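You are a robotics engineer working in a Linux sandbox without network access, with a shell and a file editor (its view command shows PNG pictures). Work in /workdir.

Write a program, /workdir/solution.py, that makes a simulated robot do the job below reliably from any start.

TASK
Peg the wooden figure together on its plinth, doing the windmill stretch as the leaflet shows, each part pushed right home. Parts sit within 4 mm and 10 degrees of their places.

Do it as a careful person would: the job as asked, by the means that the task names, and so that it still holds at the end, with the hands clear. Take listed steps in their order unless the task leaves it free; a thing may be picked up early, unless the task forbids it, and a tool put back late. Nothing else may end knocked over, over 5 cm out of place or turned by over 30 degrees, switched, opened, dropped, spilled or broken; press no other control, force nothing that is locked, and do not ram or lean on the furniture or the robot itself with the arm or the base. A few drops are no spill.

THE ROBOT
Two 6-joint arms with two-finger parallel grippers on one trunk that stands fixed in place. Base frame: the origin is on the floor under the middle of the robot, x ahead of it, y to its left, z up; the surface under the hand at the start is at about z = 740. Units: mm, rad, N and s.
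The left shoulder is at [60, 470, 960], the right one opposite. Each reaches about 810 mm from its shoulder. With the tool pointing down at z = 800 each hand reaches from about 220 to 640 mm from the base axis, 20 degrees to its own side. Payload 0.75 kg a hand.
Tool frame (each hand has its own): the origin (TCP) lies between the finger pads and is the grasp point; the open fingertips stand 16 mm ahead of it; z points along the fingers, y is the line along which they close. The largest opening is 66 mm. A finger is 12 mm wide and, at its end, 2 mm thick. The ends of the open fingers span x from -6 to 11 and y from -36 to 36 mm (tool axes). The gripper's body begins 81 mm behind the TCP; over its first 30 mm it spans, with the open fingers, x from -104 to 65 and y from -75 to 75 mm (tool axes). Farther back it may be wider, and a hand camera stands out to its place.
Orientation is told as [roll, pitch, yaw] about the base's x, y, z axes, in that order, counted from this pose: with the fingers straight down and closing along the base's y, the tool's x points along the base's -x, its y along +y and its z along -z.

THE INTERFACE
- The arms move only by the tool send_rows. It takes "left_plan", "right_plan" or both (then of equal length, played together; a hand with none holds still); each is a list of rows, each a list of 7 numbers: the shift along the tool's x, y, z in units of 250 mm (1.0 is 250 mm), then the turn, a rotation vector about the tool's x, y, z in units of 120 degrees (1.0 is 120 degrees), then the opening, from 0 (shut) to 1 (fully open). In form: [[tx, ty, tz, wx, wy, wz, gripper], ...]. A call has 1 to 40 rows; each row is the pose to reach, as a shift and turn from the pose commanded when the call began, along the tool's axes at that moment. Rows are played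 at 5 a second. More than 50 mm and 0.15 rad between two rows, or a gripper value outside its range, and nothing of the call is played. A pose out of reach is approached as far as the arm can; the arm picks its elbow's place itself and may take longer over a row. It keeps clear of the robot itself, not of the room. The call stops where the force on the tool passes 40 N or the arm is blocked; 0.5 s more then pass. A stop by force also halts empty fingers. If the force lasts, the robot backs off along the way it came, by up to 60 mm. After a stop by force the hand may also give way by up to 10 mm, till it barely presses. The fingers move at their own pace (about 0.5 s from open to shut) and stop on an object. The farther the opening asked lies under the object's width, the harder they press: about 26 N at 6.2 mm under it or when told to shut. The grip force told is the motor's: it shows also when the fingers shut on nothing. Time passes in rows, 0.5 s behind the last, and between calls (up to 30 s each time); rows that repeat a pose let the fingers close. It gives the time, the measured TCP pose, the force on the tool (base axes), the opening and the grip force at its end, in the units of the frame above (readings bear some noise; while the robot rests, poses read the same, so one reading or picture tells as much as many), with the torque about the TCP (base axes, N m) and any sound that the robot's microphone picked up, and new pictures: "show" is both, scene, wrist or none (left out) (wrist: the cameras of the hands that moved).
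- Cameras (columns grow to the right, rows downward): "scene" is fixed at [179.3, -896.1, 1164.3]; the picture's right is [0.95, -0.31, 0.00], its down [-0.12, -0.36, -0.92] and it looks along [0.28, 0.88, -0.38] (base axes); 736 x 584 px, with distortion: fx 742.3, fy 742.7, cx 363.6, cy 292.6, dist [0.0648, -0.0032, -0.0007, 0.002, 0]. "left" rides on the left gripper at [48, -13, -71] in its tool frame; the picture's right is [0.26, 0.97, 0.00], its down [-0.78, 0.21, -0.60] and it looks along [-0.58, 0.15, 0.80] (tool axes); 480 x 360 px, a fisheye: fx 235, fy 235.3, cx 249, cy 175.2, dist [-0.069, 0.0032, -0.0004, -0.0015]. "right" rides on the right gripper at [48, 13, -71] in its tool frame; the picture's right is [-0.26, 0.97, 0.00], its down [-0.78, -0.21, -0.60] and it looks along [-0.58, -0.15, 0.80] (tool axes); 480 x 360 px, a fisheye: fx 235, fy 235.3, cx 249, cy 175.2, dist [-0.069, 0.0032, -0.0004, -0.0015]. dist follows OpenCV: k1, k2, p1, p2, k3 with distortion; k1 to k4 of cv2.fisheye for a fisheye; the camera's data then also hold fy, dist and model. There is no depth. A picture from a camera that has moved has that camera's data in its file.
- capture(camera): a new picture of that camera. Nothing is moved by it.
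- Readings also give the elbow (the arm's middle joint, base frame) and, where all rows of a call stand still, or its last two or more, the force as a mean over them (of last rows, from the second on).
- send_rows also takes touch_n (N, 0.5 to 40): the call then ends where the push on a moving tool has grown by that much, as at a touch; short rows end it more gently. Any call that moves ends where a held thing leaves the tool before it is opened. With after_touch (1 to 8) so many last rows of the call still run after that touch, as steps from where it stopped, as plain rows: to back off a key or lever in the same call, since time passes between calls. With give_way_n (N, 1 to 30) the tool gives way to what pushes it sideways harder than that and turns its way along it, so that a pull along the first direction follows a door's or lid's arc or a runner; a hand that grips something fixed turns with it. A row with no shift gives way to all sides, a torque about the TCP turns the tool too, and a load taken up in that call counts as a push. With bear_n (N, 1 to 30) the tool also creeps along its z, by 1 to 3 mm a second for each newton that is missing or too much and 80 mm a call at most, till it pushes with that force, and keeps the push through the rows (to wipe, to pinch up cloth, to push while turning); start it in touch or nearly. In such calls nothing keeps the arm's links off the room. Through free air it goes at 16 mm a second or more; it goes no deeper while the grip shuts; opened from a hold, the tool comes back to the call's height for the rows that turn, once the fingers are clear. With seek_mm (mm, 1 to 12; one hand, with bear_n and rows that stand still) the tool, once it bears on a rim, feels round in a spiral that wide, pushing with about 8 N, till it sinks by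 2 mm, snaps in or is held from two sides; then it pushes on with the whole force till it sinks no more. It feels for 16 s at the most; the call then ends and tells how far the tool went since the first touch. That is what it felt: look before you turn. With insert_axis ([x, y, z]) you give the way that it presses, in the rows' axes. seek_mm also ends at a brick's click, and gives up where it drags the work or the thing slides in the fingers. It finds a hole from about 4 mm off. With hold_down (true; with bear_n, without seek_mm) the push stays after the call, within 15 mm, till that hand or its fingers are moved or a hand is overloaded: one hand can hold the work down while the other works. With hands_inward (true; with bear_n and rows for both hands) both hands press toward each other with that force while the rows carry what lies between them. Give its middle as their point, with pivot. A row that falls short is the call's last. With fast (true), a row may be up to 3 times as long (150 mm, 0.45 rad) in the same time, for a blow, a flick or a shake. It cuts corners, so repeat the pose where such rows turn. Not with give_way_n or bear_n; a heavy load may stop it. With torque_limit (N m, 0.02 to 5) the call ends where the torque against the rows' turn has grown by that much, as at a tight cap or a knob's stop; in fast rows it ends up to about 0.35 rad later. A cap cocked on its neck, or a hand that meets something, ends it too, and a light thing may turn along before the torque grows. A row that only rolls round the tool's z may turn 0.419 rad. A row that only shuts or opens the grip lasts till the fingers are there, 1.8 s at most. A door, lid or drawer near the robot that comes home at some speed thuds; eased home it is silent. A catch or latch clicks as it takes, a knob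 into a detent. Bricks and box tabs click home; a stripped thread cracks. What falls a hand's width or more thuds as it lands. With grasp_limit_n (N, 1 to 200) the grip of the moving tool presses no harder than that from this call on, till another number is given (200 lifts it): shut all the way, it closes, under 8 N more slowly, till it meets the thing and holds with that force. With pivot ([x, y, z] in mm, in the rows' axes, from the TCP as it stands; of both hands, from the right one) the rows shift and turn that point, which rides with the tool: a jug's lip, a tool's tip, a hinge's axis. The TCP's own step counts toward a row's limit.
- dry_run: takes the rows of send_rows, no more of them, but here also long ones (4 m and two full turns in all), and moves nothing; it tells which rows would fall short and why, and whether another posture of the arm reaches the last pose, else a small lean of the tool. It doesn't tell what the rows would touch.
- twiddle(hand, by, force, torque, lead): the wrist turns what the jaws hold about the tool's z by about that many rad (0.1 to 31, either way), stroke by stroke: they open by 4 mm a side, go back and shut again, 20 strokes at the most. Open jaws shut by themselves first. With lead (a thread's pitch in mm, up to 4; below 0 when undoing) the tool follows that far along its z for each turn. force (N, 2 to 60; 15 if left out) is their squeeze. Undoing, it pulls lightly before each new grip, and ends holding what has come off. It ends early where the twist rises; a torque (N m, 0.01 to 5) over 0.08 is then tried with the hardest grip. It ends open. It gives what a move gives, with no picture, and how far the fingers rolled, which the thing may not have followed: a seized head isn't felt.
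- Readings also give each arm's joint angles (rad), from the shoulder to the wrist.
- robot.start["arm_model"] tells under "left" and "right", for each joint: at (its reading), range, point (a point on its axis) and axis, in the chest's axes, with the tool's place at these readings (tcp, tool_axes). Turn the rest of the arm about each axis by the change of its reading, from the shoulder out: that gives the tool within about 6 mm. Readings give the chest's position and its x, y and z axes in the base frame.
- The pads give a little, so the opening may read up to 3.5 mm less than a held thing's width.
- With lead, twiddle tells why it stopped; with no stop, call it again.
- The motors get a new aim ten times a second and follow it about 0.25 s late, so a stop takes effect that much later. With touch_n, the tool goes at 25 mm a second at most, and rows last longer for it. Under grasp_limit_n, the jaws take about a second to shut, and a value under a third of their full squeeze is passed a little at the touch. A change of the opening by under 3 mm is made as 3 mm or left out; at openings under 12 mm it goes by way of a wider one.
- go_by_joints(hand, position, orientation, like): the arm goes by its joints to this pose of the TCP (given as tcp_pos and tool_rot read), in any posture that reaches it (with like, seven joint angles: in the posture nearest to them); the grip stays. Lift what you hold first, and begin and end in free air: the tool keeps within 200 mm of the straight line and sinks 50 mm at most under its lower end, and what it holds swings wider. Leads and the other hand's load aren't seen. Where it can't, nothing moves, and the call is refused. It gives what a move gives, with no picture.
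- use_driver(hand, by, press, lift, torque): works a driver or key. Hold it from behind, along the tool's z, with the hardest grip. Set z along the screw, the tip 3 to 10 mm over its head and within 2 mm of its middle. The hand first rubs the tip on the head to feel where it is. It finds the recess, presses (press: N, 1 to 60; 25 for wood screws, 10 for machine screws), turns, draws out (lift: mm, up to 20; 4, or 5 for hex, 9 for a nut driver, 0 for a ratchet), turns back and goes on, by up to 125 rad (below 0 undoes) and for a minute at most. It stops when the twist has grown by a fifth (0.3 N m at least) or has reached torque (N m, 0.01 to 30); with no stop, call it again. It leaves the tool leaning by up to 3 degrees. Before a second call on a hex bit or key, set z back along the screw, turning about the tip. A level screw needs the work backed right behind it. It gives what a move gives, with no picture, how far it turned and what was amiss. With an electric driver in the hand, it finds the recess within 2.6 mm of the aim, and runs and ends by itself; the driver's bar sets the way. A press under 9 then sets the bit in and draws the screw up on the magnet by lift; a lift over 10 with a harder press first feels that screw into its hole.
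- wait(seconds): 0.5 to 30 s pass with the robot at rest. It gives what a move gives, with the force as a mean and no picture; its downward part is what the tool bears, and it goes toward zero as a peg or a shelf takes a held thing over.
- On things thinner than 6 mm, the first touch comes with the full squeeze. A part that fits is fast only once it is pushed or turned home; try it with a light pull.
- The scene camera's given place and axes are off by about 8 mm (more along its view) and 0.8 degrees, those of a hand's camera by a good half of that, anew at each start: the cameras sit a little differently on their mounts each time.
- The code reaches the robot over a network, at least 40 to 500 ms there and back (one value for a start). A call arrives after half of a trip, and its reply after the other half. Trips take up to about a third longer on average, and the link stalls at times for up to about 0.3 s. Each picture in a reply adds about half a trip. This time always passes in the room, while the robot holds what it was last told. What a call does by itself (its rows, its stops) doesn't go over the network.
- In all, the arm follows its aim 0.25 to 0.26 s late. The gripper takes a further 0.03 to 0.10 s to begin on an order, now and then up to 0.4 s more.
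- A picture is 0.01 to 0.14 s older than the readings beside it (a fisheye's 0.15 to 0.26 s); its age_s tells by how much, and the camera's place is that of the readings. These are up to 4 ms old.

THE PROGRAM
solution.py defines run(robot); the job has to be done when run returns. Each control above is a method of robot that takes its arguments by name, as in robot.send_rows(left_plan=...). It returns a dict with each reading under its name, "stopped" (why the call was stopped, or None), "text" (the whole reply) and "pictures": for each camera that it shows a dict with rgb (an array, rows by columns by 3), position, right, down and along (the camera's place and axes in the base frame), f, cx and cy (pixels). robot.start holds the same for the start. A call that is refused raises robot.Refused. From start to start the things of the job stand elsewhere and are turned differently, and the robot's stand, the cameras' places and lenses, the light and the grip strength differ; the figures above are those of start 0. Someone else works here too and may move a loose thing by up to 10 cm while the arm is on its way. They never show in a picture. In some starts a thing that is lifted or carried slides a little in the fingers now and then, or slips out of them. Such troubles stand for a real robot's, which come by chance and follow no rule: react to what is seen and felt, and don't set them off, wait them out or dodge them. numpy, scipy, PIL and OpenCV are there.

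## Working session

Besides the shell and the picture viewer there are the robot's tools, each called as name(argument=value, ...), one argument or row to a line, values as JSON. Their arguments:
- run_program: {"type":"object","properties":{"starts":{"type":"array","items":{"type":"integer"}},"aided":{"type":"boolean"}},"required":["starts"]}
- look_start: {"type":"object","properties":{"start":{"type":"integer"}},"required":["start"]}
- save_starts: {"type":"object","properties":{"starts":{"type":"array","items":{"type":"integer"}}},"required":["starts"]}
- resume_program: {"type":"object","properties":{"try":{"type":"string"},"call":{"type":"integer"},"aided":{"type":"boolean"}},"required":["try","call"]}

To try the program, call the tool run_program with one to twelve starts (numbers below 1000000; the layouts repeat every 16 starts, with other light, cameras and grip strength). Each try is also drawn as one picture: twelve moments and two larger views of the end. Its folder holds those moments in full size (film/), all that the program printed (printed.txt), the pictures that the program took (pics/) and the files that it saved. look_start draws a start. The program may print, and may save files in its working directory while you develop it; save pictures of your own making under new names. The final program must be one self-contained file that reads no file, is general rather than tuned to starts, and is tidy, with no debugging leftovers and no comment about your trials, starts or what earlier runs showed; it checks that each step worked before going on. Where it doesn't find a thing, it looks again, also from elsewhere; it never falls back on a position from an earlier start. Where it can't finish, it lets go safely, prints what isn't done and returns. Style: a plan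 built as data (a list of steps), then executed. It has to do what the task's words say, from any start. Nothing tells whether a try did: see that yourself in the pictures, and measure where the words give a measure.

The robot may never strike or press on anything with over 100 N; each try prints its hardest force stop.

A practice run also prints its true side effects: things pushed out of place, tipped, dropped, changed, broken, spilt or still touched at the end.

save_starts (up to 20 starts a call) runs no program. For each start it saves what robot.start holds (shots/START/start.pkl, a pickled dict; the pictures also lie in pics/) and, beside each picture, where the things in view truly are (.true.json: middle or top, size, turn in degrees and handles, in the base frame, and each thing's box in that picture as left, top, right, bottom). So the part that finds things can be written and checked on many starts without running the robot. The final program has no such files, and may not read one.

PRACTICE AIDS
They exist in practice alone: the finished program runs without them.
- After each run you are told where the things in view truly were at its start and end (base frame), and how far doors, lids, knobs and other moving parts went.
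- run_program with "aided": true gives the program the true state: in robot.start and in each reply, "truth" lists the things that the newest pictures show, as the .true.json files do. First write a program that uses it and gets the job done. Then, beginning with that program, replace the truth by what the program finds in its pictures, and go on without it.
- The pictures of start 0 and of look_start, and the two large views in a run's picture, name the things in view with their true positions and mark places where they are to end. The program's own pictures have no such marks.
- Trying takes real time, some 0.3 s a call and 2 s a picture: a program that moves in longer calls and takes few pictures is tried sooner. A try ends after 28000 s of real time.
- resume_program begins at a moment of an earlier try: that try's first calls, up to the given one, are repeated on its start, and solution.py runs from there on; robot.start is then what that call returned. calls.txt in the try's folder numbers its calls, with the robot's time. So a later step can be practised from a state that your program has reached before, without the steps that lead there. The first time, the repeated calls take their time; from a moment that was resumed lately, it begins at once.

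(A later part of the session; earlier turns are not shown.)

```bash
cd /workdir && cat dev/arm.py dev/world.py
```

```text
from belief import *

# ---------------------------------------------------------------- the arms

UPPER_ARM, UPPER_ARM_BEND, FOREARM, HAND_LENGTH = 305.85, 0.196, 300.0, 199.74
FULL_OPENING = 66.0
JOINT_SIGNS = {'left': np.array([-1, 1, 1, -1, 1, -1]), 'right': np.ones(6)}
# One posture family, kept off the straight elbow and the straight wrist.
JOINT_LOW, JOINT_HIGH = np.array([[-2.9, -1.3, 0.58, -2.85, 0.25, -2.9], [2.9, 1.15, 2.85, 2.85, 2.05, 2.9]])
# How far friction lets each joint trail its aim.
PLAY = np.array([0.002, 0.018, 0.008, 0.004, 0.003, 0.005])
# How hard each joint pushes, in N mm for each radian that it trails.
STIFFNESS = np.array([130, 250, 300, 38, 85, 10]) * 1000.0


def linkage(q):
    """Tool frame, elbow, wrist and joint axes for joint angles, counted from the shoulder."""
    q = np.moveaxis(np.asarray(q, float), -1, 0)
    waist = rot_z(q[0])
    elbow = (waist @ rot_y(q[1] + UPPER_ARM_BEND))[..., 2] * UPPER_ARM
    forearm = waist @ rot_y(q[1] + q[2]) @ rot_z(q[3])
    wrist = elbow + forearm[..., 2] * FOREARM
    R = forearm @ rot_y(q[4]) @ rot_z(q[5])
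    axes = [waist[..., 2], waist[..., 1], waist[..., 1], forearm[..., 2], forearm[..., 1], R[..., 2]]
    return frame(wrist + R[..., 2] * HAND_LENGTH, R), elbow, wrist, axes


def linkage_angles(tool):
    """The joint angles that give these tool frames, counted from the shoulder; NaN out of reach."""
    x, y, z = np.moveaxis(tool[..., :3, 3] - tool[..., :3, 2] * HAND_LENGTH, -1, 0)
    far = np.sqrt(x * x + y * y + z * z)
    with np.errstate(invalid='ignore'):
        rise = np.arccos((UPPER_ARM ** 2 + far ** 2 - FOREARM ** 2) / (2 * UPPER_ARM * far))
        bend = np.arccos((far ** 2 - UPPER_ARM ** 2 - FOREARM ** 2) / (2 * UPPER_ARM * FOREARM))
    waist, shoulder = np.arctan2(y, x), np.arctan2(np.hypot(x, y), z) - rise - UPPER_ARM_BEND
    elbow = bend + UPPER_ARM_BEND
    M = np.swapaxes(rot_z(waist) @ rot_y(shoulder + elbow), -1, -2) @ tool[..., :3, :3]
    return np.stack([waist, shoulder, elbow, np.arctan2(M[..., 1, 2], M[..., 0, 2]),
                     np.arccos(np.clip(M[..., 2, 2], -1, 1)), np.arctan2(M[..., 2, 1], -M[..., 2, 0])], -1)


def joint_slopes(q):
    """How each joint nudges the tool."""
    tool, elbow, wrist, axes = linkage(q)
    points = np.array([np.zeros(3), np.zeros(3), elbow, elbow, wrist, wrist])
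    return np.c_[np.cross(axes, tool[:3, 3] - points), axes].T


def joint_margin(q):
    """How far the joints stay inside their range; negative outside it or out of reach."""
    return np.nan_to_num(np.minimum(q - JOINT_LOW, JOINT_HIGH - q), nan=-9).min(-1)


def stride(a, b):
    """The way from one frame to another, in millimetres of shift and radians of turn."""
    step = gap(b, a)
    return np.linalg.norm(step[:3]), np.linalg.norm(step[3:])


def subdivided(path, mm, rad):
    """The joint path after its first point, in steps of at most this much shift and turn of the tool."""
    steps = []
    for a, b in zip(path[:-1], path[1:]):
        tools = linkage(np.linspace(a, b, 7))[0]
        shift, angle = 6 * np.max([stride(*pair) for pair in zip(tools[:-1], tools[1:])], 0)
        count = int(np.ceil(max(shift / mm, angle / rad, np.abs(b - a).max() / (1.5 * rad), 1e-6)))
        steps.extend(np.linspace(a, b, count + 1)[1:])
    return np.array(steps)


def balls_in(x, y, z, radius):
    """Balls that fill a box."""
    spans = [np.linspace(a + radius, b - radius, int(np.ceil((b - a - 2 * radius) / (1.3 * radius))) + 1)
             for a, b in (x, y, z)]
    centres = np.stack(np.meshgrid(*spans), -1).reshape(-1, 3)
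    return np.c_[centres, np.full(len(centres), 1.15 * radius)]


def thinned(points, spacing):
    return points[np.unique(np.rint(points / spacing), axis=0, return_index=True)[1]]


PALM = np.concatenate([balls_in((-24, 26), (-76, 76), (-100, -74), 13), balls_in((24, 64), (-24, 24), (-90, -68), 11),
                       balls_in((-104, 20), (-24, 24), (-137, -89), 24), balls_in((-32, 32), (-32, 32), (-225, -120), 32)])
FINGER = thinned(SHAPES['finger +'].points, 7)


def hand_balls(opening):
    finger = np.c_[FINGER + (0, opening / 2, 0), np.zeros(len(FINGER))]
    return np.concatenate([PALM, finger, finger * (1, -1, 1, 1)])


class Arm:
    """An arm with what is known of its errors: joint zeros, the shoulder's shift and lean, and a local rest."""

    LASTING = np.array([0.02, 0.02, 0.02, 0.045, 0.045, 0.045, 6, 6, 6, 0.008, 0.008])
    LOCAL = doubt(0.8, 0.002)

    def __init__(self, belief, hand, start):
        self.belief, self.hand = belief, hand
        self.side = 1 if hand == 'left' else -1
        self.shoulder = start['chest position'] + np.array(start['arm_model'][hand]['point'][1])
        self.errors, self.slack = np.zeros(17), np.zeros(6)
        self.slots = belief.enrol(self, np.r_[self.LASTING, self.LOCAL])
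        self.fingers = [Thing(belief, kind, np.eye(4), carrier=self) for kind in ('finger +', 'finger -')]
        self.q, self.held, self.parked, self.opening_asked = None, None, None, FULL_OPENING
        self.read(start)
        told = shifted(linkage(self.q)[0], self.shoulder)
        self.camera = Thing(belief, 'camera', inverse(told) @ told_pose(start['pictures'][hand]), doubt(3, 0.007), self)

    def read(self, reply):
        """Takes in the readings; the finer position reading makes up for the rounding of the joint angles."""
        q = np.delete(reply[self.hand + '_joint angles'], 2) * JOINT_SIGNS[self.hand]
        miss = reply[self.hand + '_tcp_pos'] - self.shoulder - linkage(q)[0][:3, 3]
        J = joint_slopes(q)[:3]
        q = q + J.T @ np.linalg.solve(J @ J.T + 150 ** 2 * np.eye(3), miss)
        if self.q is not None:
            shift, angle = stride(linkage(self.q)[0], linkage(q)[0])
            share = np.exp(-(shift + 200 * angle) / 150)
            self.errors[11:] *= share
            self.belief.fade(slice(self.slots.stop - 6, self.slots.stop), share,
                             self.LOCAL * np.sqrt(1.02 - share ** 2))
        self.q, self.opening = q, reply[self.hand + '_gripper_width']
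        self.force = np.array(reply.get(self.hand + '_mean force', reply[self.hand + '_wrist_force']))
        for finger, side in zip(self.fingers, (1, -1)):
            finger.place = frame([0, side * self.opening / 2, 0])
        self.correct(0)

    def correct(self, step):
        self.errors += step
        self.base = frame(self.shoulder + self.errors[6:9], turn([*self.errors[9:11], 0]))
        self.pose = self.pose_at(self.q)

    def jacobian(self):
        J = np.zeros((6, len(self.belief.covariance)))
        whole = lever(self.pose[:3, 3] - self.base[:3, 3])
        J[:, self.slots] = np.c_[joint_slopes(self.q + self.errors[:6]), whole[:, :5], np.eye(6)]
        return J

    def pose_at(self, q):
        return nudged(self.base @ linkage(q + self.errors[:6])[0], self.errors[11:])

    def joints_for(self, tool):
        return linkage_angles(inverse(self.base) @ nudged(tool, -self.errors[11:])) - self.errors[:6]

    def balls(self, q, opening):
        """Centres and radii of balls that cover the hand and the links, for each posture."""
        _, elbow, wrist, _ = linkage(q + self.errors[:6])
        t = np.linspace(0, 1, 8)[:, None]
        links = np.concatenate([wrist[:, None] * (1 - t) + elbow[:, None] * t, elbow[:, None] * t], 1)
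        hand = hand_balls(opening)
        return (np.concatenate([carry(self.base, links), carry(self.pose_at(q), hand[:, :3])], 1),
                np.r_[np.full(16, 42.0), hand[:, 3]])

    def aims(self, path):
        """The aims that lead the joints along a path in spite of their play, the present aim first."""
        at, aims = self.q, [self.q + self.slack]
        for q in path:
            moves = np.abs(q - at) > 0.0006
            self.slack = np.where(moves, PLAY * np.sign(q - at), self.slack)
            at = np.where(moves, q, at)
            aims.append(at + self.slack)
        return np.array(aims)

    def strain(self, force):
        """How far the joints' aims must lead for the tool to push with this force."""
        return joint_slopes(self.q)[:3].T @ force / STIFFNESS

    def rows(self, start, aims):
        steps = inverse(linkage(start)[0]) @ linkage(aims)[0]
        return [[*(step[:3, 3] / 250), *(turn_of(step) / np.radians(120)), self.opening_asked / FULL_OPENING]
                for step in steps]
from arm import *

# ---------------------------------------------------------------- the robot and what it sees


class Trouble(Exception):
    """A step did not work as planned."""


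class World:
    """The robot, its cameras and the kit, kept up to date from every reply and picture."""

    def __init__(self, robot):
        self.robot, self.belief, self.rng = robot, Belief(), np.random.default_rng(0)
        self.arms = {hand: Arm(self.belief, hand, robot.start) for hand in ('left', 'right')}
        self.cameras = {hand: arm.camera for hand, arm in self.arms.items()}
        self.cameras['scene'] = Thing(self.belief, 'camera', told_pose(robot.start['pictures']['scene']), doubt(8, 0.012))
        self.greens, self.things, self.traces, self.failed_grips = {}, [], [], []
        self.board = self.plinth = None

    def other(self, arm):
        return self.arms['left' if arm.hand == 'right' else 'right']

    def add(self, kind, carrier, pose, deviations):
        place = pose if carrier is None else inverse(carrier.pose) @ pose
        self.things.append(Thing(self.belief, kind, place, deviations, carrier))
        return self.things[-1]

    def loose(self, kind=None):
        """The parts that lie about, neither held nor built in."""
        return [thing for thing in self.things[2:] if thing.carrier is self.board and kind in (None, thing.kind)]

    def figure(self):
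        """The parts that are built in."""
        return [thing for thing in self.things if thing.carrier is self.plinth]

    def view(self, name, picture=None, masked=True):
        """A picture of that camera, with the robot taken out of it."""
        if picture is None:
            picture = self.robot.capture(camera=name)['pictures'][name]
        view = View(picture, self.cameras[name], self.greens.get(name))
        for arm in self.arms.values():
            if arm.hand != name:
                centres, radii = arm.balls(arm.q[None], arm.opening)
                view.mask_balls(np.c_[centres[0], radii + 4][radii > 0])
            for finger in arm.fingers if masked else ():
                loft = finger.shape.lofts[0]
                for low, high in zip(loft.levels[:-1], loft.levels[1:]):
                    points = finger.shape.points[np.abs(finger.shape.points[:, 2] - (low + high) / 2) <= (high - low) / 2]
                    view.mask(carry(finger.pose, points), 2)
        return view

    def absorb(self, views, reach=24):
        self.traces = self.belief.absorb(views, self.things, self.things, reach)
        return views

    def look(self, *names):
        self.board.loosen(doubt([0.05, 0.05, 0], [0, 0, 1e-4]))
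        views = self.absorb([self.view(name) for name in names])
        for thing in (self.board, self.plinth):
            share, count = self.seen(thing)
            if share < 0.3 and count > 50:
                self.reconsider(views, thing)
        return views

    def reconsider(self, views, thing):
        """Takes it that the thing was pushed aside, if the views then fit clearly better."""
        matches = sum(trace.matches() for trace in self.traces)
        self.belief.retract()
        covariance = self.belief.covariance.copy()
        thing.loosen(doubt([8, 8, 0], [0, 0, 0.03]))
        self.absorb(views)
        if sum(trace.matches() for trace in self.traces) < 1.15 * matches + 15:
            self.belief.retract()
            self.belief.covariance = covariance
            self.absorb(views)

    def seen(self, thing):
        """The share of the thing's edges that the last look found, and how many were in sight."""
        traces = [trace for trace in self.traces if trace.thing is thing]
        count = sum(len(trace.points) for trace in traces)
        return sum(trace.matches() for trace in traces) / max(count, 1), count

    def lacks(self, thing):
        """Whether the last look should have shown the thing, and did not."""
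        share, count = self.seen(thing)
        return share < 0.15 and count > 25

    def find_fingers(self, arm):
        """Learns how the hand's camera sits on its mount from where it sees the fingers."""
        view = self.view(arm.hand, masked=False)
        self.belief.absorb([view], arm.fingers, arm.fingers)

    def send(self, arm, rows, **options):
        reply = self.robot.send_rows(**{arm.hand + '_plan': rows}, **options)
        for each in self.arms.values():
            each.read(reply)
        return reply

    def play(self, arm, aims):
        """Sends the joint aims after the first, which is the present one; gives why the arm stopped early, if it did."""
        for first in range(0, len(aims) - 1, 40):
            stopped = self.send(arm, arm.rows(aims[first], aims[first + 1:first + 41]))['stopped']
            if stopped:
                arm.slack = np.zeros(6)
                return stopped
        return None

    def move(self, arm, path, pace=30, rest=1, corners=False):
        """Leads the arm along a joint path at this many millimetres a row."""
        aims = arm.aims(subdivided(np.array([arm.q, *np.repeat(path, 1 + corners, 0)]), pace, pace / 250))
        if self.play(arm, np.concatenate([aims[:1], subdivided(aims, 45, 0.135), np.repeat(aims[-1:], rest, 0)])):
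            raise Trouble(f'the {arm.hand} arm was stopped on its way')

    def line(self, arm, goal):
        """The joint path that takes the tool straight to the goal."""
        step = gap(goal, arm.pose)
        count = int(max(np.linalg.norm(step[:3]) / 10, np.linalg.norm(step[3:]) / 0.05)) + 1
        path = arm.joints_for(np.array([nudged(arm.pose, step * (i + 1) / count) for i in range(count)]))
        if joint_margin(path).min() < -0.13 or np.abs(np.diff([arm.q, *path], axis=0)).max() > 0.7:
            raise Trouble(f'the {arm.hand} arm cannot reach that far')
        return path

    def glide(self, arm, goal, pace=12):
        self.move(arm, self.line(arm, goal), pace)

    def inch(self, arm, goal, at):
        """A short glide, truest at this point, without the shoulder, whose friction is too coarse for it."""
        weights = doubt(1, 50)[:, None] * lever(at - arm.pose[:3, 3])
        J = weights @ joint_slopes(arm.q) * (1, 0, 1, 1, 1, 1)
        step = np.linalg.solve(J.T @ J + 15 ** 2 * np.eye(6), J.T @ weights @ gap(goal, arm.pose))
        if stride(arm.pose_at(arm.q + step), goal)[1] > 0.06:
            return self.glide(arm, goal, 3)
        aims = arm.aims(subdivided(np.array([arm.q, arm.q + step]), 2, 0.015))
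        aims[1:, 1], arm.slack[1] = arm.q[1], 0
        if self.play(arm, np.concatenate([aims, aims[-1:]])):
            raise Trouble(f'the {arm.hand} arm was stopped on its way')

    def set_fingers(self, arm, opening, **options):
        arm.opening_asked = float(np.clip(opening, 0, FULL_OPENING))
        return self.send(arm, arm.rows(arm.q, np.array([arm.q] * 2)), **options)
```

```bash
cd /workdir && cat dev/room.py dev/holds.py
```

```text
from world import *

# ---------------------------------------------------------------- keeping clear

ROOMY, CRUISE, STAND_FRONT = 22, 170, 190
SKINS = {kind: thinned(shape.points, 7) for kind, shape in SHAPES.items() if kind != 'board'}


def surroundings(world, points, slim):
    """Distance from the table, the leaflets behind the board, the things beside it and the robot's stand."""
    x, y, z = np.moveaxis(carry(inverse(world.board.pose), points), -1, 0)
    over_board = (np.abs(x - BOARD_MIDDLE[0]) < BOARD_HALF[0] + 3) & (np.abs(y - BOARD_MIDDLE[1]) < BOARD_HALF[1] + 3)
    ground = np.where(over_board, z, z + BOARD_THICKNESS)
    leaflets = 0.87 * (215 + 60 * slim + 0.55 * z - x)
    beside = np.maximum(y + 345 + 60 * slim, z - 45)
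    stand = np.maximum(points[..., 0] - STAND_FRONT, points[..., 2] - 840)
    return np.minimum(np.minimum(ground, leaflets), np.minimum(beside, stand))


def room_from(things, points, radii):
    """The least distance of each set of balls from these things."""
    room = np.full(points.shape[:-1], ROOMY + 5.0)
    for thing in things:
        local = carry(inverse(thing.pose), points)
        near = np.maximum(thing.shape.low - local, local - thing.shape.high).max(-1) - radii < ROOMY + 5
        if near.any():
            room[near] = np.minimum(room[near], thing.shape.distance(local[near]) - np.broadcast_to(radii, near.shape)[near])
    return room.min(-1)


def room_for(world, things, points, radii):
    return np.minimum((surroundings(world, points, radii == 0) - radii).min(-1), room_from(things, points, radii))


def standing(world, *but):
    """The things that no hand holds."""
    return [thing for thing in world.things if thing not in but and not isinstance(thing.carrier, Arm)]


def room_between(points, radii, others, other_radii):
    big, other_big = radii > 0, other_radii > 0
    others = np.concatenate([others[other_big], thinned(others[~other_big], 25)])
    other_radii = np.r_[other_radii[other_big], np.full(len(others) - other_big.sum(), 14)]
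    keep = big | (np.arange(len(radii)) % 4 == 0)
    far = cdist(points[:, keep].reshape(-1, 3), others) - other_radii
    return (far.min(1).reshape(len(points), -1) - radii[keep]).min(1)


def with_load(arm, q, opening, load):
    points, radii = arm.balls(q, opening)
    if load is not None:
        kind, grip = load
        points = np.concatenate([points, carry(arm.pose_at(q) @ grip, SKINS[kind])], 1)
        radii = np.r_[radii, np.zeros(len(SKINS[kind]))]
    return points, radii


def load_of(arm):
    return None if arm.held is None else (arm.held.kind, arm.held.place)


def room_of(world, arm, q):
    """The room that the arm and its load have in each posture, the other arm standing as it does."""
    other = world.other(arm)
    points, radii = with_load(arm, q, arm.opening, load_of(arm))
    others, other_radii = with_load(other, other.q[None], other.opening, load_of(other))
    return np.minimum(room_for(world, standing(world), points, radii), room_between(points, radii, others[0], other_radii) - 15)


# ---------------------------------------------------------------- routes

JOINT_REACH = np.array([600, 600, 450, 200, 230, 110])


def way_length(a, b):
    return np.linalg.norm((b - a) * JOINT_REACH, axis=-1)


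def route(world, arm, goal):
    """Corners of a clear joint path to the goal, high over the board if it can be, and tight only near its two ends."""
    start, rng = arm.q, world.rng
    at_start, at_goal = room_of(world, arm, np.array([start, goal]))

    def is_clear(a, b):
        q = np.linspace(a, b, int(way_length(a, b) / 14) + 2)
        needed = np.minimum(at_start + 0.15 * way_length(q, start), at_goal + 0.15 * way_length(q, goal)) - 3
        needed = np.minimum(needed, ROOMY)
        return all((room_of(world, arm, q[i::3]) >= needed[i::3]).all() for i in range(min(3, len(q))))

    def ways_out(q):
        tool = arm.pose_at(q)
        shifts = [np.array([0, 0, up]) - back * tool[:3, 2] for back in (0, 50, 110) for up in (0, 50, 110, 190)]
        return [way for way in arm.joints_for(shifted(tool, np.array(shifts[1:]))) if joint_margin(way) > -0.05]

    def lowness(q):
        return np.maximum(0, world.board.pose[2, 3] + CRUISE + 60 * bool(arm.held) - arm.pose_at(q)[..., 2, 3]) / 20

    nodes = [start, goal, *ways_out(start), *ways_out(goal)]
    checked = {}
    for extra in (0, 20, 40, 80, 120):
        centres = np.linspace(start, goal, 5)[rng.integers(5, size=extra * 2)] - (0, 0.35, 0, 0, 0, 0)
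        fresh = np.clip(centres + rng.normal(size=centres.shape) * (0.3, 0.35, 0.4, 0.4, 0.4, 0.4), JOINT_LOW, JOINT_HIGH)
        if extra:
            nodes.extend(fresh[room_of(world, arm, fresh) > ROOMY][:extra])
        points = np.array(nodes)
        low = (lowness(points)[:, None] + lowness(points) + 2 * lowness((points[:, None] + points) / 2)) / 4
        lengths = way_length(points[:, None], points) * (1 + low) + 60
        for _ in range(120):
            for pair, clear in checked.items():
                if not clear:
                    lengths[pair] = lengths[pair[::-1]] = np.inf
            far, before = dijkstra(lengths, indices=1, return_predecessors=True)
            if np.isinf(far[0]):
                break
            order = [0]
            while order[-1] != 1:
                order.append(before[order[-1]])
            for pair in zip(order[:-1], order[1:]):
                if pair not in checked:
                    checked[pair] = is_clear(*points[list(pair)])
                if not checked[pair]:
                    break
            else:
                return points[order[1:]]
    raise Trouble(f'there is no clear way for the {arm.hand} arm')


def travel(world, arm, goal):
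    world.move(arm, route(world, arm, goal), 26 if arm.held else 36, rest=2, corners=True)
from room import *

# ---------------------------------------------------------------- ways to hold the parts

UP = np.array([0, 0, 1.0])
DOWN = np.diag([-1.0, 1, -1])
PAD, TIP = np.array([2, 0, 5]), np.array([3.6, 0, 12])
BACK, RISE = 50, 32


class Hold:
    """Where the tool stands in a part's frame, how wide the part is there, and how ill it suits pegging."""

    def __init__(self, at, width, tilt, cost, heading=0, flip=False, pad=PAD):
        R = rot_z(np.radians(heading)) @ rot_y(-np.radians(tilt)) @ DOWN @ rot_z(np.pi * flip)
        self.tool, self.width, self.cost = frame(at - R @ pad, R), width, cost
        self.opening = min(FULL_OPENING, width + 18)
        self.tilt, self.flip, self.at = tilt, flip, at
        self.risk = 2 * flip + 4 * np.isinf(cost)


def holds_at(at, width, tilts, best, extra=0, heading=0):
    return [Hold(at, width, tilt, extra + abs(tilt - best) / 12 + 3 * flip, heading, flip)
            for tilt in tilts for flip in (False, True)]


def holds_by_peg(height, headings=(0,)):
    """Holds with the fingertips on the peg that a part has on top: good for carrying only."""
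    return [Hold((0, 0, height + 8.2), 8, tilt, np.inf, heading, pad=TIP) for tilt in (10, 30, 45, 60) for heading in headings]


def holds_of_trunk():
    """The trunk widens toward its weight, so the fingertips' leading corners go as far along it as they open."""
    return [Hold((33, 0, 50), 64.7, tilt, abs(tilt - 30) / 12 + 3 * flip, 0, flip, np.array([8.8 if flip else -1.6, 0, 16]))
            for tilt in (15, 25, 35, 45, 55) for flip in (False, True)]


HOLDS = {
    'shoe': holds_at((-2, 0, 16.5), 29, range(-45, 46, 15), 35) + holds_by_peg(24, range(0, 360, 20)),
    'shin': holds_at((0, 0, 46), 31, range(0, 121, 15), 45) + holds_by_peg(66),
    'thigh': holds_at((0, 0, 48), 40, range(0, 121, 15), 45) + holds_by_peg(70),
    'hip block': holds_at((0, 0, 19), 46, range(0, 51, 10), 30, heading=90) + holds_by_peg(34, range(0, 180, 20)),
    'pegged arm': holds_at((0, 0, 66), 22, range(45, 106, 15), 60) + holds_at((0, 0, 114), 26, range(15, 76, 15), 60, 3),
    'trunk': holds_of_trunk(),
    'wristband arm': holds_at((0, 0, 62), 22, range(45, 106, 15), 60),
    'head': holds_at((0, 0, 26), 42, range(0, 106, 15), 30),
}
RESTS = {kind: frame([0, 0, 7.45], rot_y(np.radians(28.85))) if kind == 'trunk' else np.eye(4) for kind in HOLDS}
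SPINS = {kind: frame(R=rot_z(np.arange(count) * 2 * np.pi / count))
         for kind in HOLDS for count in [36 if kind in ROUND else 2 if kind == 'hip block' else 1]}


def reach_costs(arm, tools, way):
    """The postures for coming, holding and lifting at each of these tool frames, and how awkward they are."""
    shifts = [np.zeros(3), -tools[..., :3, 2] * BACK, way * RISE]
    q = arm.joints_for(np.stack([shifted(tools, shift) for shift in shifts], -3))
    margin = joint_margin(q).min(-1)
    costs = 20 * np.maximum(0, 0.3 - margin) + 0.5 * np.abs(q[..., 0, 3]) + 0.2 * np.abs(q[..., 0, 5])
    return q, np.where((margin > 0) & (np.ptp(q, axis=-2).max(-1) < 0.8), costs, np.inf)


def stance(world, things, arm, tools, opening, way, least=2):
    """The cost and the index of the best of these tool frames for taking or leaving a part among the things."""
    q, costs = reach_costs(arm, tools, way)
    best = np.inf, None
    for i in np.argsort(costs):
        if costs[i] >= best[0]:
            break
        points, radii = arm.balls(np.concatenate([q[i], (q[i, :1] + q[i, 1:]) / 2]), opening)
        palm, fingers = radii > 0, points[:, radii == 0]
        room = room_for(world, things, points[:, palm], radii[palm]).min() - 3
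        if room > least and room_for(world, things, fingers, 0).min() > least:
            room = min(room, room_for(world, things, fingers + 7 * UP, 0).min() + 3)
            best = min(best, (costs[i] + 10 * (max(0, 15 - room) / 12) ** 2, i), key=lambda found: found[0])
    return best


def free_rests(world, things, kind, rest):
    """Poses in which such a part can rest like this on the board among the things, and how hemmed in it is there."""
    rest = shifted(rest, -carry(rest, SHAPES[kind].centre) * (1, 1, 0))
    turns = np.radians(np.arange(0, 360 / len(SPINS[kind]) if rest[2, 2] > 0.99 else 360, 20))
    spots = np.stack(np.meshgrid(np.arange(-125, 180, 20), np.arange(-280, 281, 20), 0), -1).reshape(-1, 1, 3)
    places = (frame(spots, rot_z(turns)) @ rest).reshape(-1, 4, 4)
    foot = thinned(SKINS[kind][carry(rest, SKINS[kind])[:, 2] < 9], 8)
    low = carry(places, foot)[..., :2]
    inside = (BOARD_HALF - np.abs(low - BOARD_MIDDLE)).min((1, 2)) > 5
    poses = world.board.pose @ places[inside & (cdist(low.reshape(-1, 2), STUBS).reshape(len(low), -1).min(1) > 12)]
    room = room_from(things, carry(poses, thinned(SKINS[kind], 14) + 12 * UP), 0)
    room = np.minimum(room, room_from([thing for thing in things if thing is not world.board], carry(poses, foot), 0))
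    return poses[room > 8], np.maximum(0, 16 - room[room > 8]) / 3


class Leg:
    """One carry: this arm takes the part by this hold and leaves it at the rest, or on its seat if that is None."""

    def __init__(self, part, arm, hold, spin, rest):
        self.part, self.arm, self.hold, self.spin, self.rest = part, arm, hold, spin, rest


def plan_hold(world, part):
    """The best way to take hold of a built part where it stands, if there is one."""
    best, spins = (np.inf, None), SPINS[part.kind]
    for arm in world.arms.values():
        for hold in HOLDS[part.kind]:
            extra = hold.cost + 6 * world.failed_grips.count((arm, hold))
            if extra < best[0]:
                cost, i = stance(world, standing(world, part), arm, part.pose @ spins @ hold.tool, hold.opening, 0 * UP)
                if cost + extra < best[0]:
                    best = cost + extra, Leg(part, arm, hold, spins[i], None)
    return best[1]


def plan_carry(world, part, seat, now, later=None, avoid=()):
    """The cost and the legs of the best way to bring the part to its seat.

    It is taken from among the things of now. With later, it is first put by, away from the points to avoid,
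    to be fetched from among those things.
    """
    grips = [(arm, hold) for arm in world.arms.values() for hold in HOLDS[part.kind]]
    around = now if later is None else now + [thing for thing in later if thing not in now]
    rests, hemmed = free_rests(world, around, part.kind, RESTS[part.kind])
    poses = np.concatenate([[part.pose, seat], rests])
    ways = np.array([UP, seat[:3, 2]] + [UP] * len(rests))
    spins = SPINS[part.kind]
    costs = np.array([reach_costs(arm, poses[:, None] @ spins @ hold.tool, ways[:, None])[1].min(1) for arm, hold in grips])
    extras = np.zeros_like(costs) + [[hold.risk / 2] for _, hold in grips]
    extras[:, 0] += [6 * world.failed_grips.count(grip) for grip in grips]
    extras[:, 1] += [hold.cost for _, hold in grips]
    extras[:, 2:] += 5 + hemmed + np.maximum(0, 150 - cdist(rests[:, :3, 3], np.reshape(avoid, (-1, 3)))).sum(1) / 3
    chosen = {}
    for _ in range(1500):
        total, path = cheapest(costs + extras, later is not None)
        if np.isinf(total):
            break
        unchecked = [edge for edge in path[:1] + path[::-1] if edge not in chosen]
        if not unchecked:
            return total, [Leg(part, *grips[grip], spins[chosen[grip, start]], None if end == 1 else poses[end])
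                           for (grip, start), (_, end) in zip(path[::2], path[1::2])]
        for grip, at in unchecked:
            arm, hold = grips[grip]
            things = now if at == 0 else around if at > 1 else later or now
            costs[grip, at], chosen[grip, at] = stance(world, things, arm, poses[at] @ spins @ hold.tool, hold.opening, ways[at])
            if np.isinf(costs[grip, at]):
                break
    return np.inf, []


def cheapest(costs, by_a_rest):
    """The best path of (grip, pose) pairs from pose 0 to pose 1, through up to two of the other poses."""
    taken, history, best = costs[:, 0], [], (np.inf, [])
    for legs in range(1, 4 if costs.shape[1] > 2 else 2):
        if legs > 1:
            left = taken[:, None] + costs[:, 2:]
            again = left.min(0) + costs[:, 2:]
            history.append((left, again))
            taken = again.min(1)
        grip = np.argmin(taken + costs[:, 1])
        total, path = taken[grip] + costs[grip, 1], [(grip, 1)]
        for left, again in reversed(history):
            rest = np.argmin(again[grip])
            path = [(np.argmin(left[:, rest]), rest + 2), (grip, rest + 2)] + path
            grip = path[0][0]
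        if total < best[0] and (legs > 1 or not by_a_rest):
            best = total, [(grip, 0)] + path
    return best
```

```bash
cd /workdir && cat dev/find.py
```

```text
from holds import *

# ---------------------------------------------------------------- finding the board

BOARD_TOP = 749


def guess_board(views):
    """The rough frame of the kit board: a green oblong with the plinth's black mat on it, and how well it fits."""
    cell, height = 6, 18
    x, y = np.meshgrid(np.arange(-50, 1050, cell), np.arange(-800, 800, cell), indexing='ij')
    maps = []
    for colour, z in ((GREEN, 0), (BLACK, height)):
        points = np.dstack([x, y, np.full(x.shape, BOARD_TOP + z)])
        cells = [(view, view.cells(view.project(points))) for view in views]
        votes = sum((2 * view.chance[colour][at] - 1) * view.clear[at] for view, at in cells)
        maps.append((votes / np.maximum(1, sum(view.clear[at] for view, at in cells)) ** 0.5).astype(np.float32))
    offsets = np.dstack(np.meshgrid(*[np.arange(-68, 69) * cell] * 2, indexing='ij'))
    best = -np.inf, None
    for yaw in np.radians(np.arange(-180, 180, 5)):
        local = offsets @ rot_z(yaw)[:2, :2]
        beyond = (np.abs(local - BOARD_MIDDLE) - BOARD_HALF).max(-1)
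        mat, plinth = (np.abs(local) < (85, 65)).all(-1), (np.abs(local) < (100, 80)).all(-1)
        green = np.where(beyond < 0, 1 - 2.0 * plinth, -0.5 * (beyond < 45))
        fit = (cv2.filter2D(maps[0], -1, green, borderType=cv2.BORDER_CONSTANT)
               + cv2.filter2D(maps[1], -1, 2.0 * mat, borderType=cv2.BORDER_CONSTANT)) / (np.abs(green).sum() + 2 * mat.sum())
        at = np.unravel_index(np.argmax(fit), fit.shape)
        if fit[at] > best[0]:
            best = fit[at], frame([x[at], y[at], BOARD_TOP], rot_z(yaw))
    return best


# ---------------------------------------------------------------- finding the parts

STANDING = doubt([2.5, 2.5, 0.3], [0.004, 0.004, 0.08])
# How surely a part must have been seen: from afar, after one closer look, and after two.
SURE = (1.15, 1.0, 0.85)
SPECKS = {kind: SHAPES[kind].specks(64) for kind in HOLDS}
PAINTS = {kind: [colour for colour in TINTS if (colours == colour).mean() > 0.2] for kind, (_, _, colours) in SPECKS.items()}


class Clues:
    """How much each pixel of some views speaks for a part of each colour, given the things that are known."""

    def __init__(self, world, views, known):
        self.views, self.maps = views, []
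        for view in views:
            gain, free = 2 * view.akin - 1, view.clear.astype(np.float32)
            for thing in known:
                if thing is world.board or not view.covers(thing):
                    continue
                inside = np.zeros_like(view.clear)
                hull = cv2.convexHull(np.rint(view.project(carry(thing.pose, SKINS[thing.kind]))).astype(np.int32))
                cv2.fillConvexPoly(inside, hull, 1)
                inside = cv2.dilate(inside, np.ones((3, 3))) > 0
                if thing is world.plinth:
                    own = view.chance[[BLACK, BROWN, HAIR]][:, inside].sum(0)
                    gain[:, inside] = np.where(gain[:, inside] > 0, gain[:, inside] * (1 - own), gain[:, inside])
                else:
                    free[inside] *= np.clip(1 - 1.3 * view.akin[PAINTS[thing.kind] + [WOOD]][:, inside].max(0), 0, 1)
            self.maps.append((gain * free, free))

    def hint(self, kind, points):
        """How much the views agree that these points lie inside such a part."""
        votes = 0
        for view, (gain, _) in zip(self.views, self.maps):
            votes = votes + gain[PAINTS[kind]].max(0)[view.cells(view.project(points))]
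        return votes

    def fit(self, kind, poses):
        """For each pose, up to 1: how well the part's colours fill its outline and end there."""
        points, normals, colours = SPECKS[kind]
        points, normals = carry(poses, points), normals @ np.swapaxes(poses[:, :3, :3], 1, 2)
        total, seen = 0, 0.4
        for view, (gain, free) in zip(self.views, self.maps):
            eye = view.pose[:3, 3]
            pixel = np.linalg.norm(points[:, :1] - eye, axis=-1) / view.focal[0]
            facing = (unit(eye - points) * normals).sum(-1)
            share = np.where(facing > -0.1, 0.4 + facing, 0)
            share /= share.sum(1, keepdims=True)
            rim = np.maximum(0, 0.4 - np.abs(facing))
            inner = view.cells(view.project(points - normals * (0.5 + pixel)[..., None]))
            outer = view.cells(view.project(points + normals * (2 + 1.5 * pixel)[..., None]))
            spill = (rim * np.maximum(gain[(colours, *outer)], 0)).sum(1) / (rim.sum(1) + 0.1)
            weight = np.minimum(1, 1.2 / pixel[:, 0])
            total = total + weight * ((share * gain[(colours, *inner)]).sum(1) - 0.8 * spill)
            seen = seen + weight * (share * free[inner]).sum(1)
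        return total / seen


def grounded(kind, places):
    """The places, in the board's frame, raised or lowered till the part touches the table, the board or the plinth."""
    points = carry(places, SPECKS[kind][0])
    on_board = (np.abs(points[..., :2] - BOARD_MIDDLE) < BOARD_HALF).all(-1)
    on_plinth = (np.abs(points[..., :2]) < (88, 68)).all(-1)
    ground = np.where(on_plinth, 18, np.where(on_board, 0, -BOARD_THICKNESS))
    return shifted(places, (ground - points[..., 2]).max(1)[:, None] * UP)


def jostled(kind, poses, mm, rad, rng):
    """The poses, shifted and turned at random about the part's middle."""
    middles = carry(poses, SHAPES[kind].centre)
    R = Rotation.from_rotvec(rng.normal(size=middles.shape) * rad).as_matrix() @ poses[:, :3, :3]
    return frame(middles + rng.normal(size=middles.shape) * mm - R @ SHAPES[kind].centre, R)


def distinct(kind, poses, fits, count, apart):
    """Indices of the best poses, no two of them alike."""
    marks = carry(poses, [(0, 0, 0), (0, 0, 50), (0, 0, 0) if kind in ROUND else (40, 0, 0)]).reshape(len(poses), -1)
    chosen, fits = [], fits.copy()
    while len(chosen) < count and np.isfinite(fits.max()):
        chosen.append(np.argmax(fits))
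        fits[np.linalg.norm(marks - marks[chosen[-1]], axis=1) < apart] = -np.inf
    return chosen


def guess_places(world, clues, kind):
    """A few likely poses of such a part, standing or lying anywhere on or beside the board."""
    rng, shape, count = world.rng, SHAPES[kind], 3000
    postures = np.array([np.eye(3)] * 5 + [RESTS[kind][:3, :3], rot_x(np.pi)]
                        + [rot(angle) for rot in (rot_x, rot_y) for angle in (-np.pi / 2, np.pi / 2)])
    heights = np.array([-((shape.points - shape.centre) @ R[2]).min() for R in postures])
    spots = np.dstack(np.meshgrid(np.arange(-230, 310, 6), np.arange(-450, 451, 6), 0)) + heights[:, None, None, None] * UP
    points = carry(world.board.pose, spots.reshape(-1, 3))
    hints = np.where(points[:, 0] > STAND_FRONT + 30, clues.hint(kind, points), 0).reshape(spots.shape[:-1])
    odds = np.maximum(hints, 0.01).astype(float) ** 3
    odds /= ndimage.gaussian_filter(odds.mean(0), 5) ** 0.6 + 0.01
    picked = np.unravel_index(rng.choice(odds.size, count, p=odds.ravel() / odds.sum()), odds.shape)
    R = rot_z(rng.uniform(0, 2 * np.pi, count)) @ postures[picked[0]]
    places = grounded(kind, frame(spots[picked] - R @ shape.centre, R))
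    for keep, size in ((40, 1), (24, 0.7), (14, 0.5), (8, 0.35), (6, 0.25), (4, 0.15), (3, 0)):
        places = places[distinct(kind, places, clues.fit(kind, world.board.pose @ places), keep, 25)]
        if size:
            many = np.repeat(places, 500 // len(places), 0)
            rad = size * np.where(rng.random((len(many), 1)) < 0.5, (0, 0, 0.5), (0.3, 0.3, 0.3))
            places = np.concatenate([places, grounded(kind, jostled(kind, many, 6 * size, rad, rng))])
    return world.board.pose @ places


def trace_alone(views, kind, pose, deviations, known, reach=8):
    """Fits one part to the edges in views whose cameras are settled; gives its pose and the share of edges found."""
    belief, views = Belief(), [copy.copy(view) for view in views]
    for view in views:
        view.camera = Thing(belief, 'camera', view.pose, doubt(0.3, 0.001))
    part = Thing(belief, kind, pose, deviations)
    traces = belief.absorb(views, [part], [*known, part], reach)
    return part.pose, sum(trace.matches() for trace in traces) / (sum(len(trace.points) for trace in traces) + 15)


def refit(world, views, part, near):
    """Seeks a part close to these poses, and, if held, swung about the fingertips; gives its pose and its share of edges."""
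    known = [thing for thing in world.things if thing is not part]
    clues, poses = Clues(world, views, known), np.array(near)
    for size in (1, 0.6, 0.4, 0.25, 0.15):
        many = np.repeat(poses, 600 // len(poses), 0)
        poses = np.concatenate([poses, jostled(part.kind, many, 6 * size, 0.2 * size, world.rng)])
        poses = poses[distinct(part.kind, poses, clues.fit(part.kind, poses), 5, 6)]
    guesses = [*near, *poses]
    if isinstance(part.carrier, Arm):
        swung = part.carrier.pose @ frame(TIP, rot_y(np.arange(-2, 2, 0.05))) @ frame(-TIP) @ part.place
        guesses.extend(swung[distinct(part.kind, swung, clues.fit(part.kind, swung), 6, 8)])
    return max([trace_alone(views, part.kind, guess, doubt(2.5, 0.06), known, 16) for guess in guesses], key=lambda found: found[1])


def find_part(world, views, kind, known):
    """The best pose for one more such part, how surely it was seen, and how far that pose may be off."""
    clues, found = Clues(world, views, known), []
    for guess in guess_places(world, clues, kind):
        pose, edges = trace_alone(views, kind, guess, doubt(3, 0.1), known)
        deviations, place = doubt(3, 0.08), inverse(world.board.pose) @ pose
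        if place[2, 2] > 0.97 and abs(place[2, 3]) < 6:
            upright = frame(place[:3, 3] * (1, 1, 0), rot_z(np.arctan2(place[1, 0], place[0, 0])))
            standing_pose, standing_edges = trace_alone(views, kind, world.board.pose @ upright, STANDING, known)
            if standing_edges > 0.9 * edges:
                pose, edges, deviations = standing_pose, standing_edges, STANDING
        found.append((edges + clues.fit(kind, pose[None])[0], pose, deviations))
    return max(found, key=lambda each: each[0])


# ---------------------------------------------------------------- looking about


def park(world, arm):
    """Takes the arm aside, to where it hides least of the board from the scene camera."""
    if arm.parked is None:
        spots = np.array([(x, arm.side * y, z) for x, y in ((290, 470), (280, 560), (240, 630), (280, 380)) for z in (1040, 1130)])
        postures = arm.joints_for(frame(spots, DOWN))
        centres, radii = arm.balls(postures, FULL_OPENING)
        eye = world.cameras['scene'].pose[:3, 3]
        targets = [(x, y, z) for x in (-100, 25, 150) for y in (-250, -100, 0, 100, 250) for z in (20, 20 + 200 * (y == 0))]
        rays, centres = unit(carry(world.board.pose, targets) - eye), centres[:, radii > 0] - eye
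        hidden = (np.linalg.norm(np.cross(centres[:, :, None], rays), axis=-1) < radii[radii > 0, None]).any(1).sum(1)
        arm.parked = postures[np.argmin(hidden + 0.3 * np.arange(len(spots)) + 99 * (joint_margin(postures) < 0))]
    if way_length(arm.q, arm.parked) > 40:
        travel(world, arm, arm.parked)


def vantage(world, arm, target, earlier, far):
    """A posture from which the hand's camera sees the target from about this far, and from a new side."""
    heading, slant, reach = (a.ravel() for a in np.meshgrid(np.radians(np.arange(0, 360, 15)), np.radians([15, 28, 40, 50]),
                                                            np.array([0.85, 1, 1.2]) * far))
    ways = (rot_z(heading) @ rot_y(-slant)) @ -UP
    R = rot_z(heading) @ rot_y(0.3 - slant) @ DOWN
    eyes = target - ways * reach[:, None]
    postures = arm.joints_for(frame(eyes - R @ arm.camera.place[:3, 3], R))
    novelty = np.full(len(ways), 0.7)
    for eye in earlier:
        novelty = np.minimum(novelty, np.linalg.norm(ways - unit(target - eye), axis=1))
    costs = (way_length(arm.q, postures) / 4000 + np.abs(reach / far - 1) / 2 + np.abs(slant - 0.6) / 3
             + np.abs(postures[:, [3, 5]]).sum(1) / 12 - novelty)
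    usable = np.flatnonzero(joint_margin(postures) > 0.05)
    for i in usable[np.argsort(costs[usable])]:
        if room_of(world, arm, postures[i:i + 1])[0] >= ROOMY:
            return postures[i]
    return None


def look_over(world, arm, targets, far=360, earlier=()):
    """Views of each of these places from the hand's camera; the belief is corrected by what they show."""
    views = []
    arm.opening_asked = FULL_OPENING
    for target in targets:
        posture = vantage(world, arm, target, [view.pose[:3, 3] for view in [*earlier, *views]], far)
        if posture is not None:
            travel(world, arm, posture)
            views += world.look(arm.hand)
    return views


def look_at(world, target, far, earlier):
    """A view of the place from the nearer hand, and from another side than the earlier views."""
    arm = min(world.arms.values(), key=lambda each: np.linalg.norm(each.shoulder - target))
    park(world, world.other(arm))
    return look_over(world, arm, [target], far, earlier)


def locate(world, kind, views, sweeps):
    """Adds one more part of this kind to the world; looks closer at what may be one, and then at the sweeps."""
    sweeps, visited = list(sweeps), []
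    while True:
        sure, pose, deviations = find_part(world, views, kind, standing(world))
        middle = carry(pose, SHAPES[kind].centre)
        visits = sum(np.linalg.norm(middle - place) < 50 for place in visited)
        if sure > SURE[min(visits, 2)]:
            return world.add(kind, world.board, pose, deviations)
        if sure > 0.6 and visits < 2 and len(visited) < 6:
            visited.append(middle)
            target, far = middle, 240
        elif sweeps:
            target, far = carry(world.board.pose, sweeps.pop(0)), 320
        else:
            return None
        views += look_at(world, target, far, views)


SWEEPS = [(x, y, 20) for x in (-110, 130) for y in (-230, 0, 230)] + [(0, -380, 10), (0, 380, 10)]
# The parts of the kit, the large ones first, so that none is taken for a smaller one.
STOCK = ['trunk', 'hip block', 'pegged arm', 'wristband arm', 'thigh', 'thigh', 'shin', 'shin', 'head', 'shoe', 'shoe']


def missing(world):
    kinds = list(STOCK)
    for thing in world.things[2:]:
        kinds.remove(thing.kind)
    return kinds


def take_stock(world, views, near=None):
    """Finds the parts whose places are not known, looking near this point of the board first."""
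    sweeps = SWEEPS if near is None else sorted(SWEEPS, key=lambda sweep: np.linalg.norm(sweep - near))
    for kind in missing(world):
        sure, pose, deviations = find_part(world, views, kind, standing(world))
        if sure > SURE[0]:
            world.add(kind, world.board, pose, deviations)
    for kind in missing(world):
        locate(world, kind, views, sweeps)


def find_board(world):
    """Finds the board and the plinth; where the first pictures do not show them, from other places."""
    pictures = world.robot.start['pictures']
    for y in (250, 450, 120, None):
        views = [world.view(name, pictures.get(name)) for name in world.cameras]
        fit, pose = guess_board(views)
        if fit > 0.25:
            world.board = world.add('board', None, pose, doubt([18, 18, 3], [1e-4, 1e-4, 0.05]))
            world.plinth = world.add('plinth', world.board, pose, doubt([2, 2, 0.1], [1e-4, 1e-4, 0.02]))
            return world.absorb(views, 30)
        if y is None:
            raise Trouble('the kit board is not to be seen')
        for arm in world.arms.values():
            world.glide(arm, frame([290, arm.side * y, 1080], DOWN), 30)
        pictures = {}


def survey(world):
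    """Looks the board over with every camera and finds the parts."""
    for arm in world.arms.values():
        world.find_fingers(arm)
    find_board(world)
    views = []
    for arm in world.arms.values():
        park(world, world.other(arm))
        views += look_over(world, arm, carry(world.board.pose, [(x, arm.side * y, 20) for x, y in ((-40, 190), (50, 190), (-30, 0))]))
    park(world, arm)
    views += world.look('scene')
    for name, camera in world.cameras.items():
        world.greens[name] = np.median([view.green for view in views if view.camera is camera], 0)
    take_stock(world, views)
```

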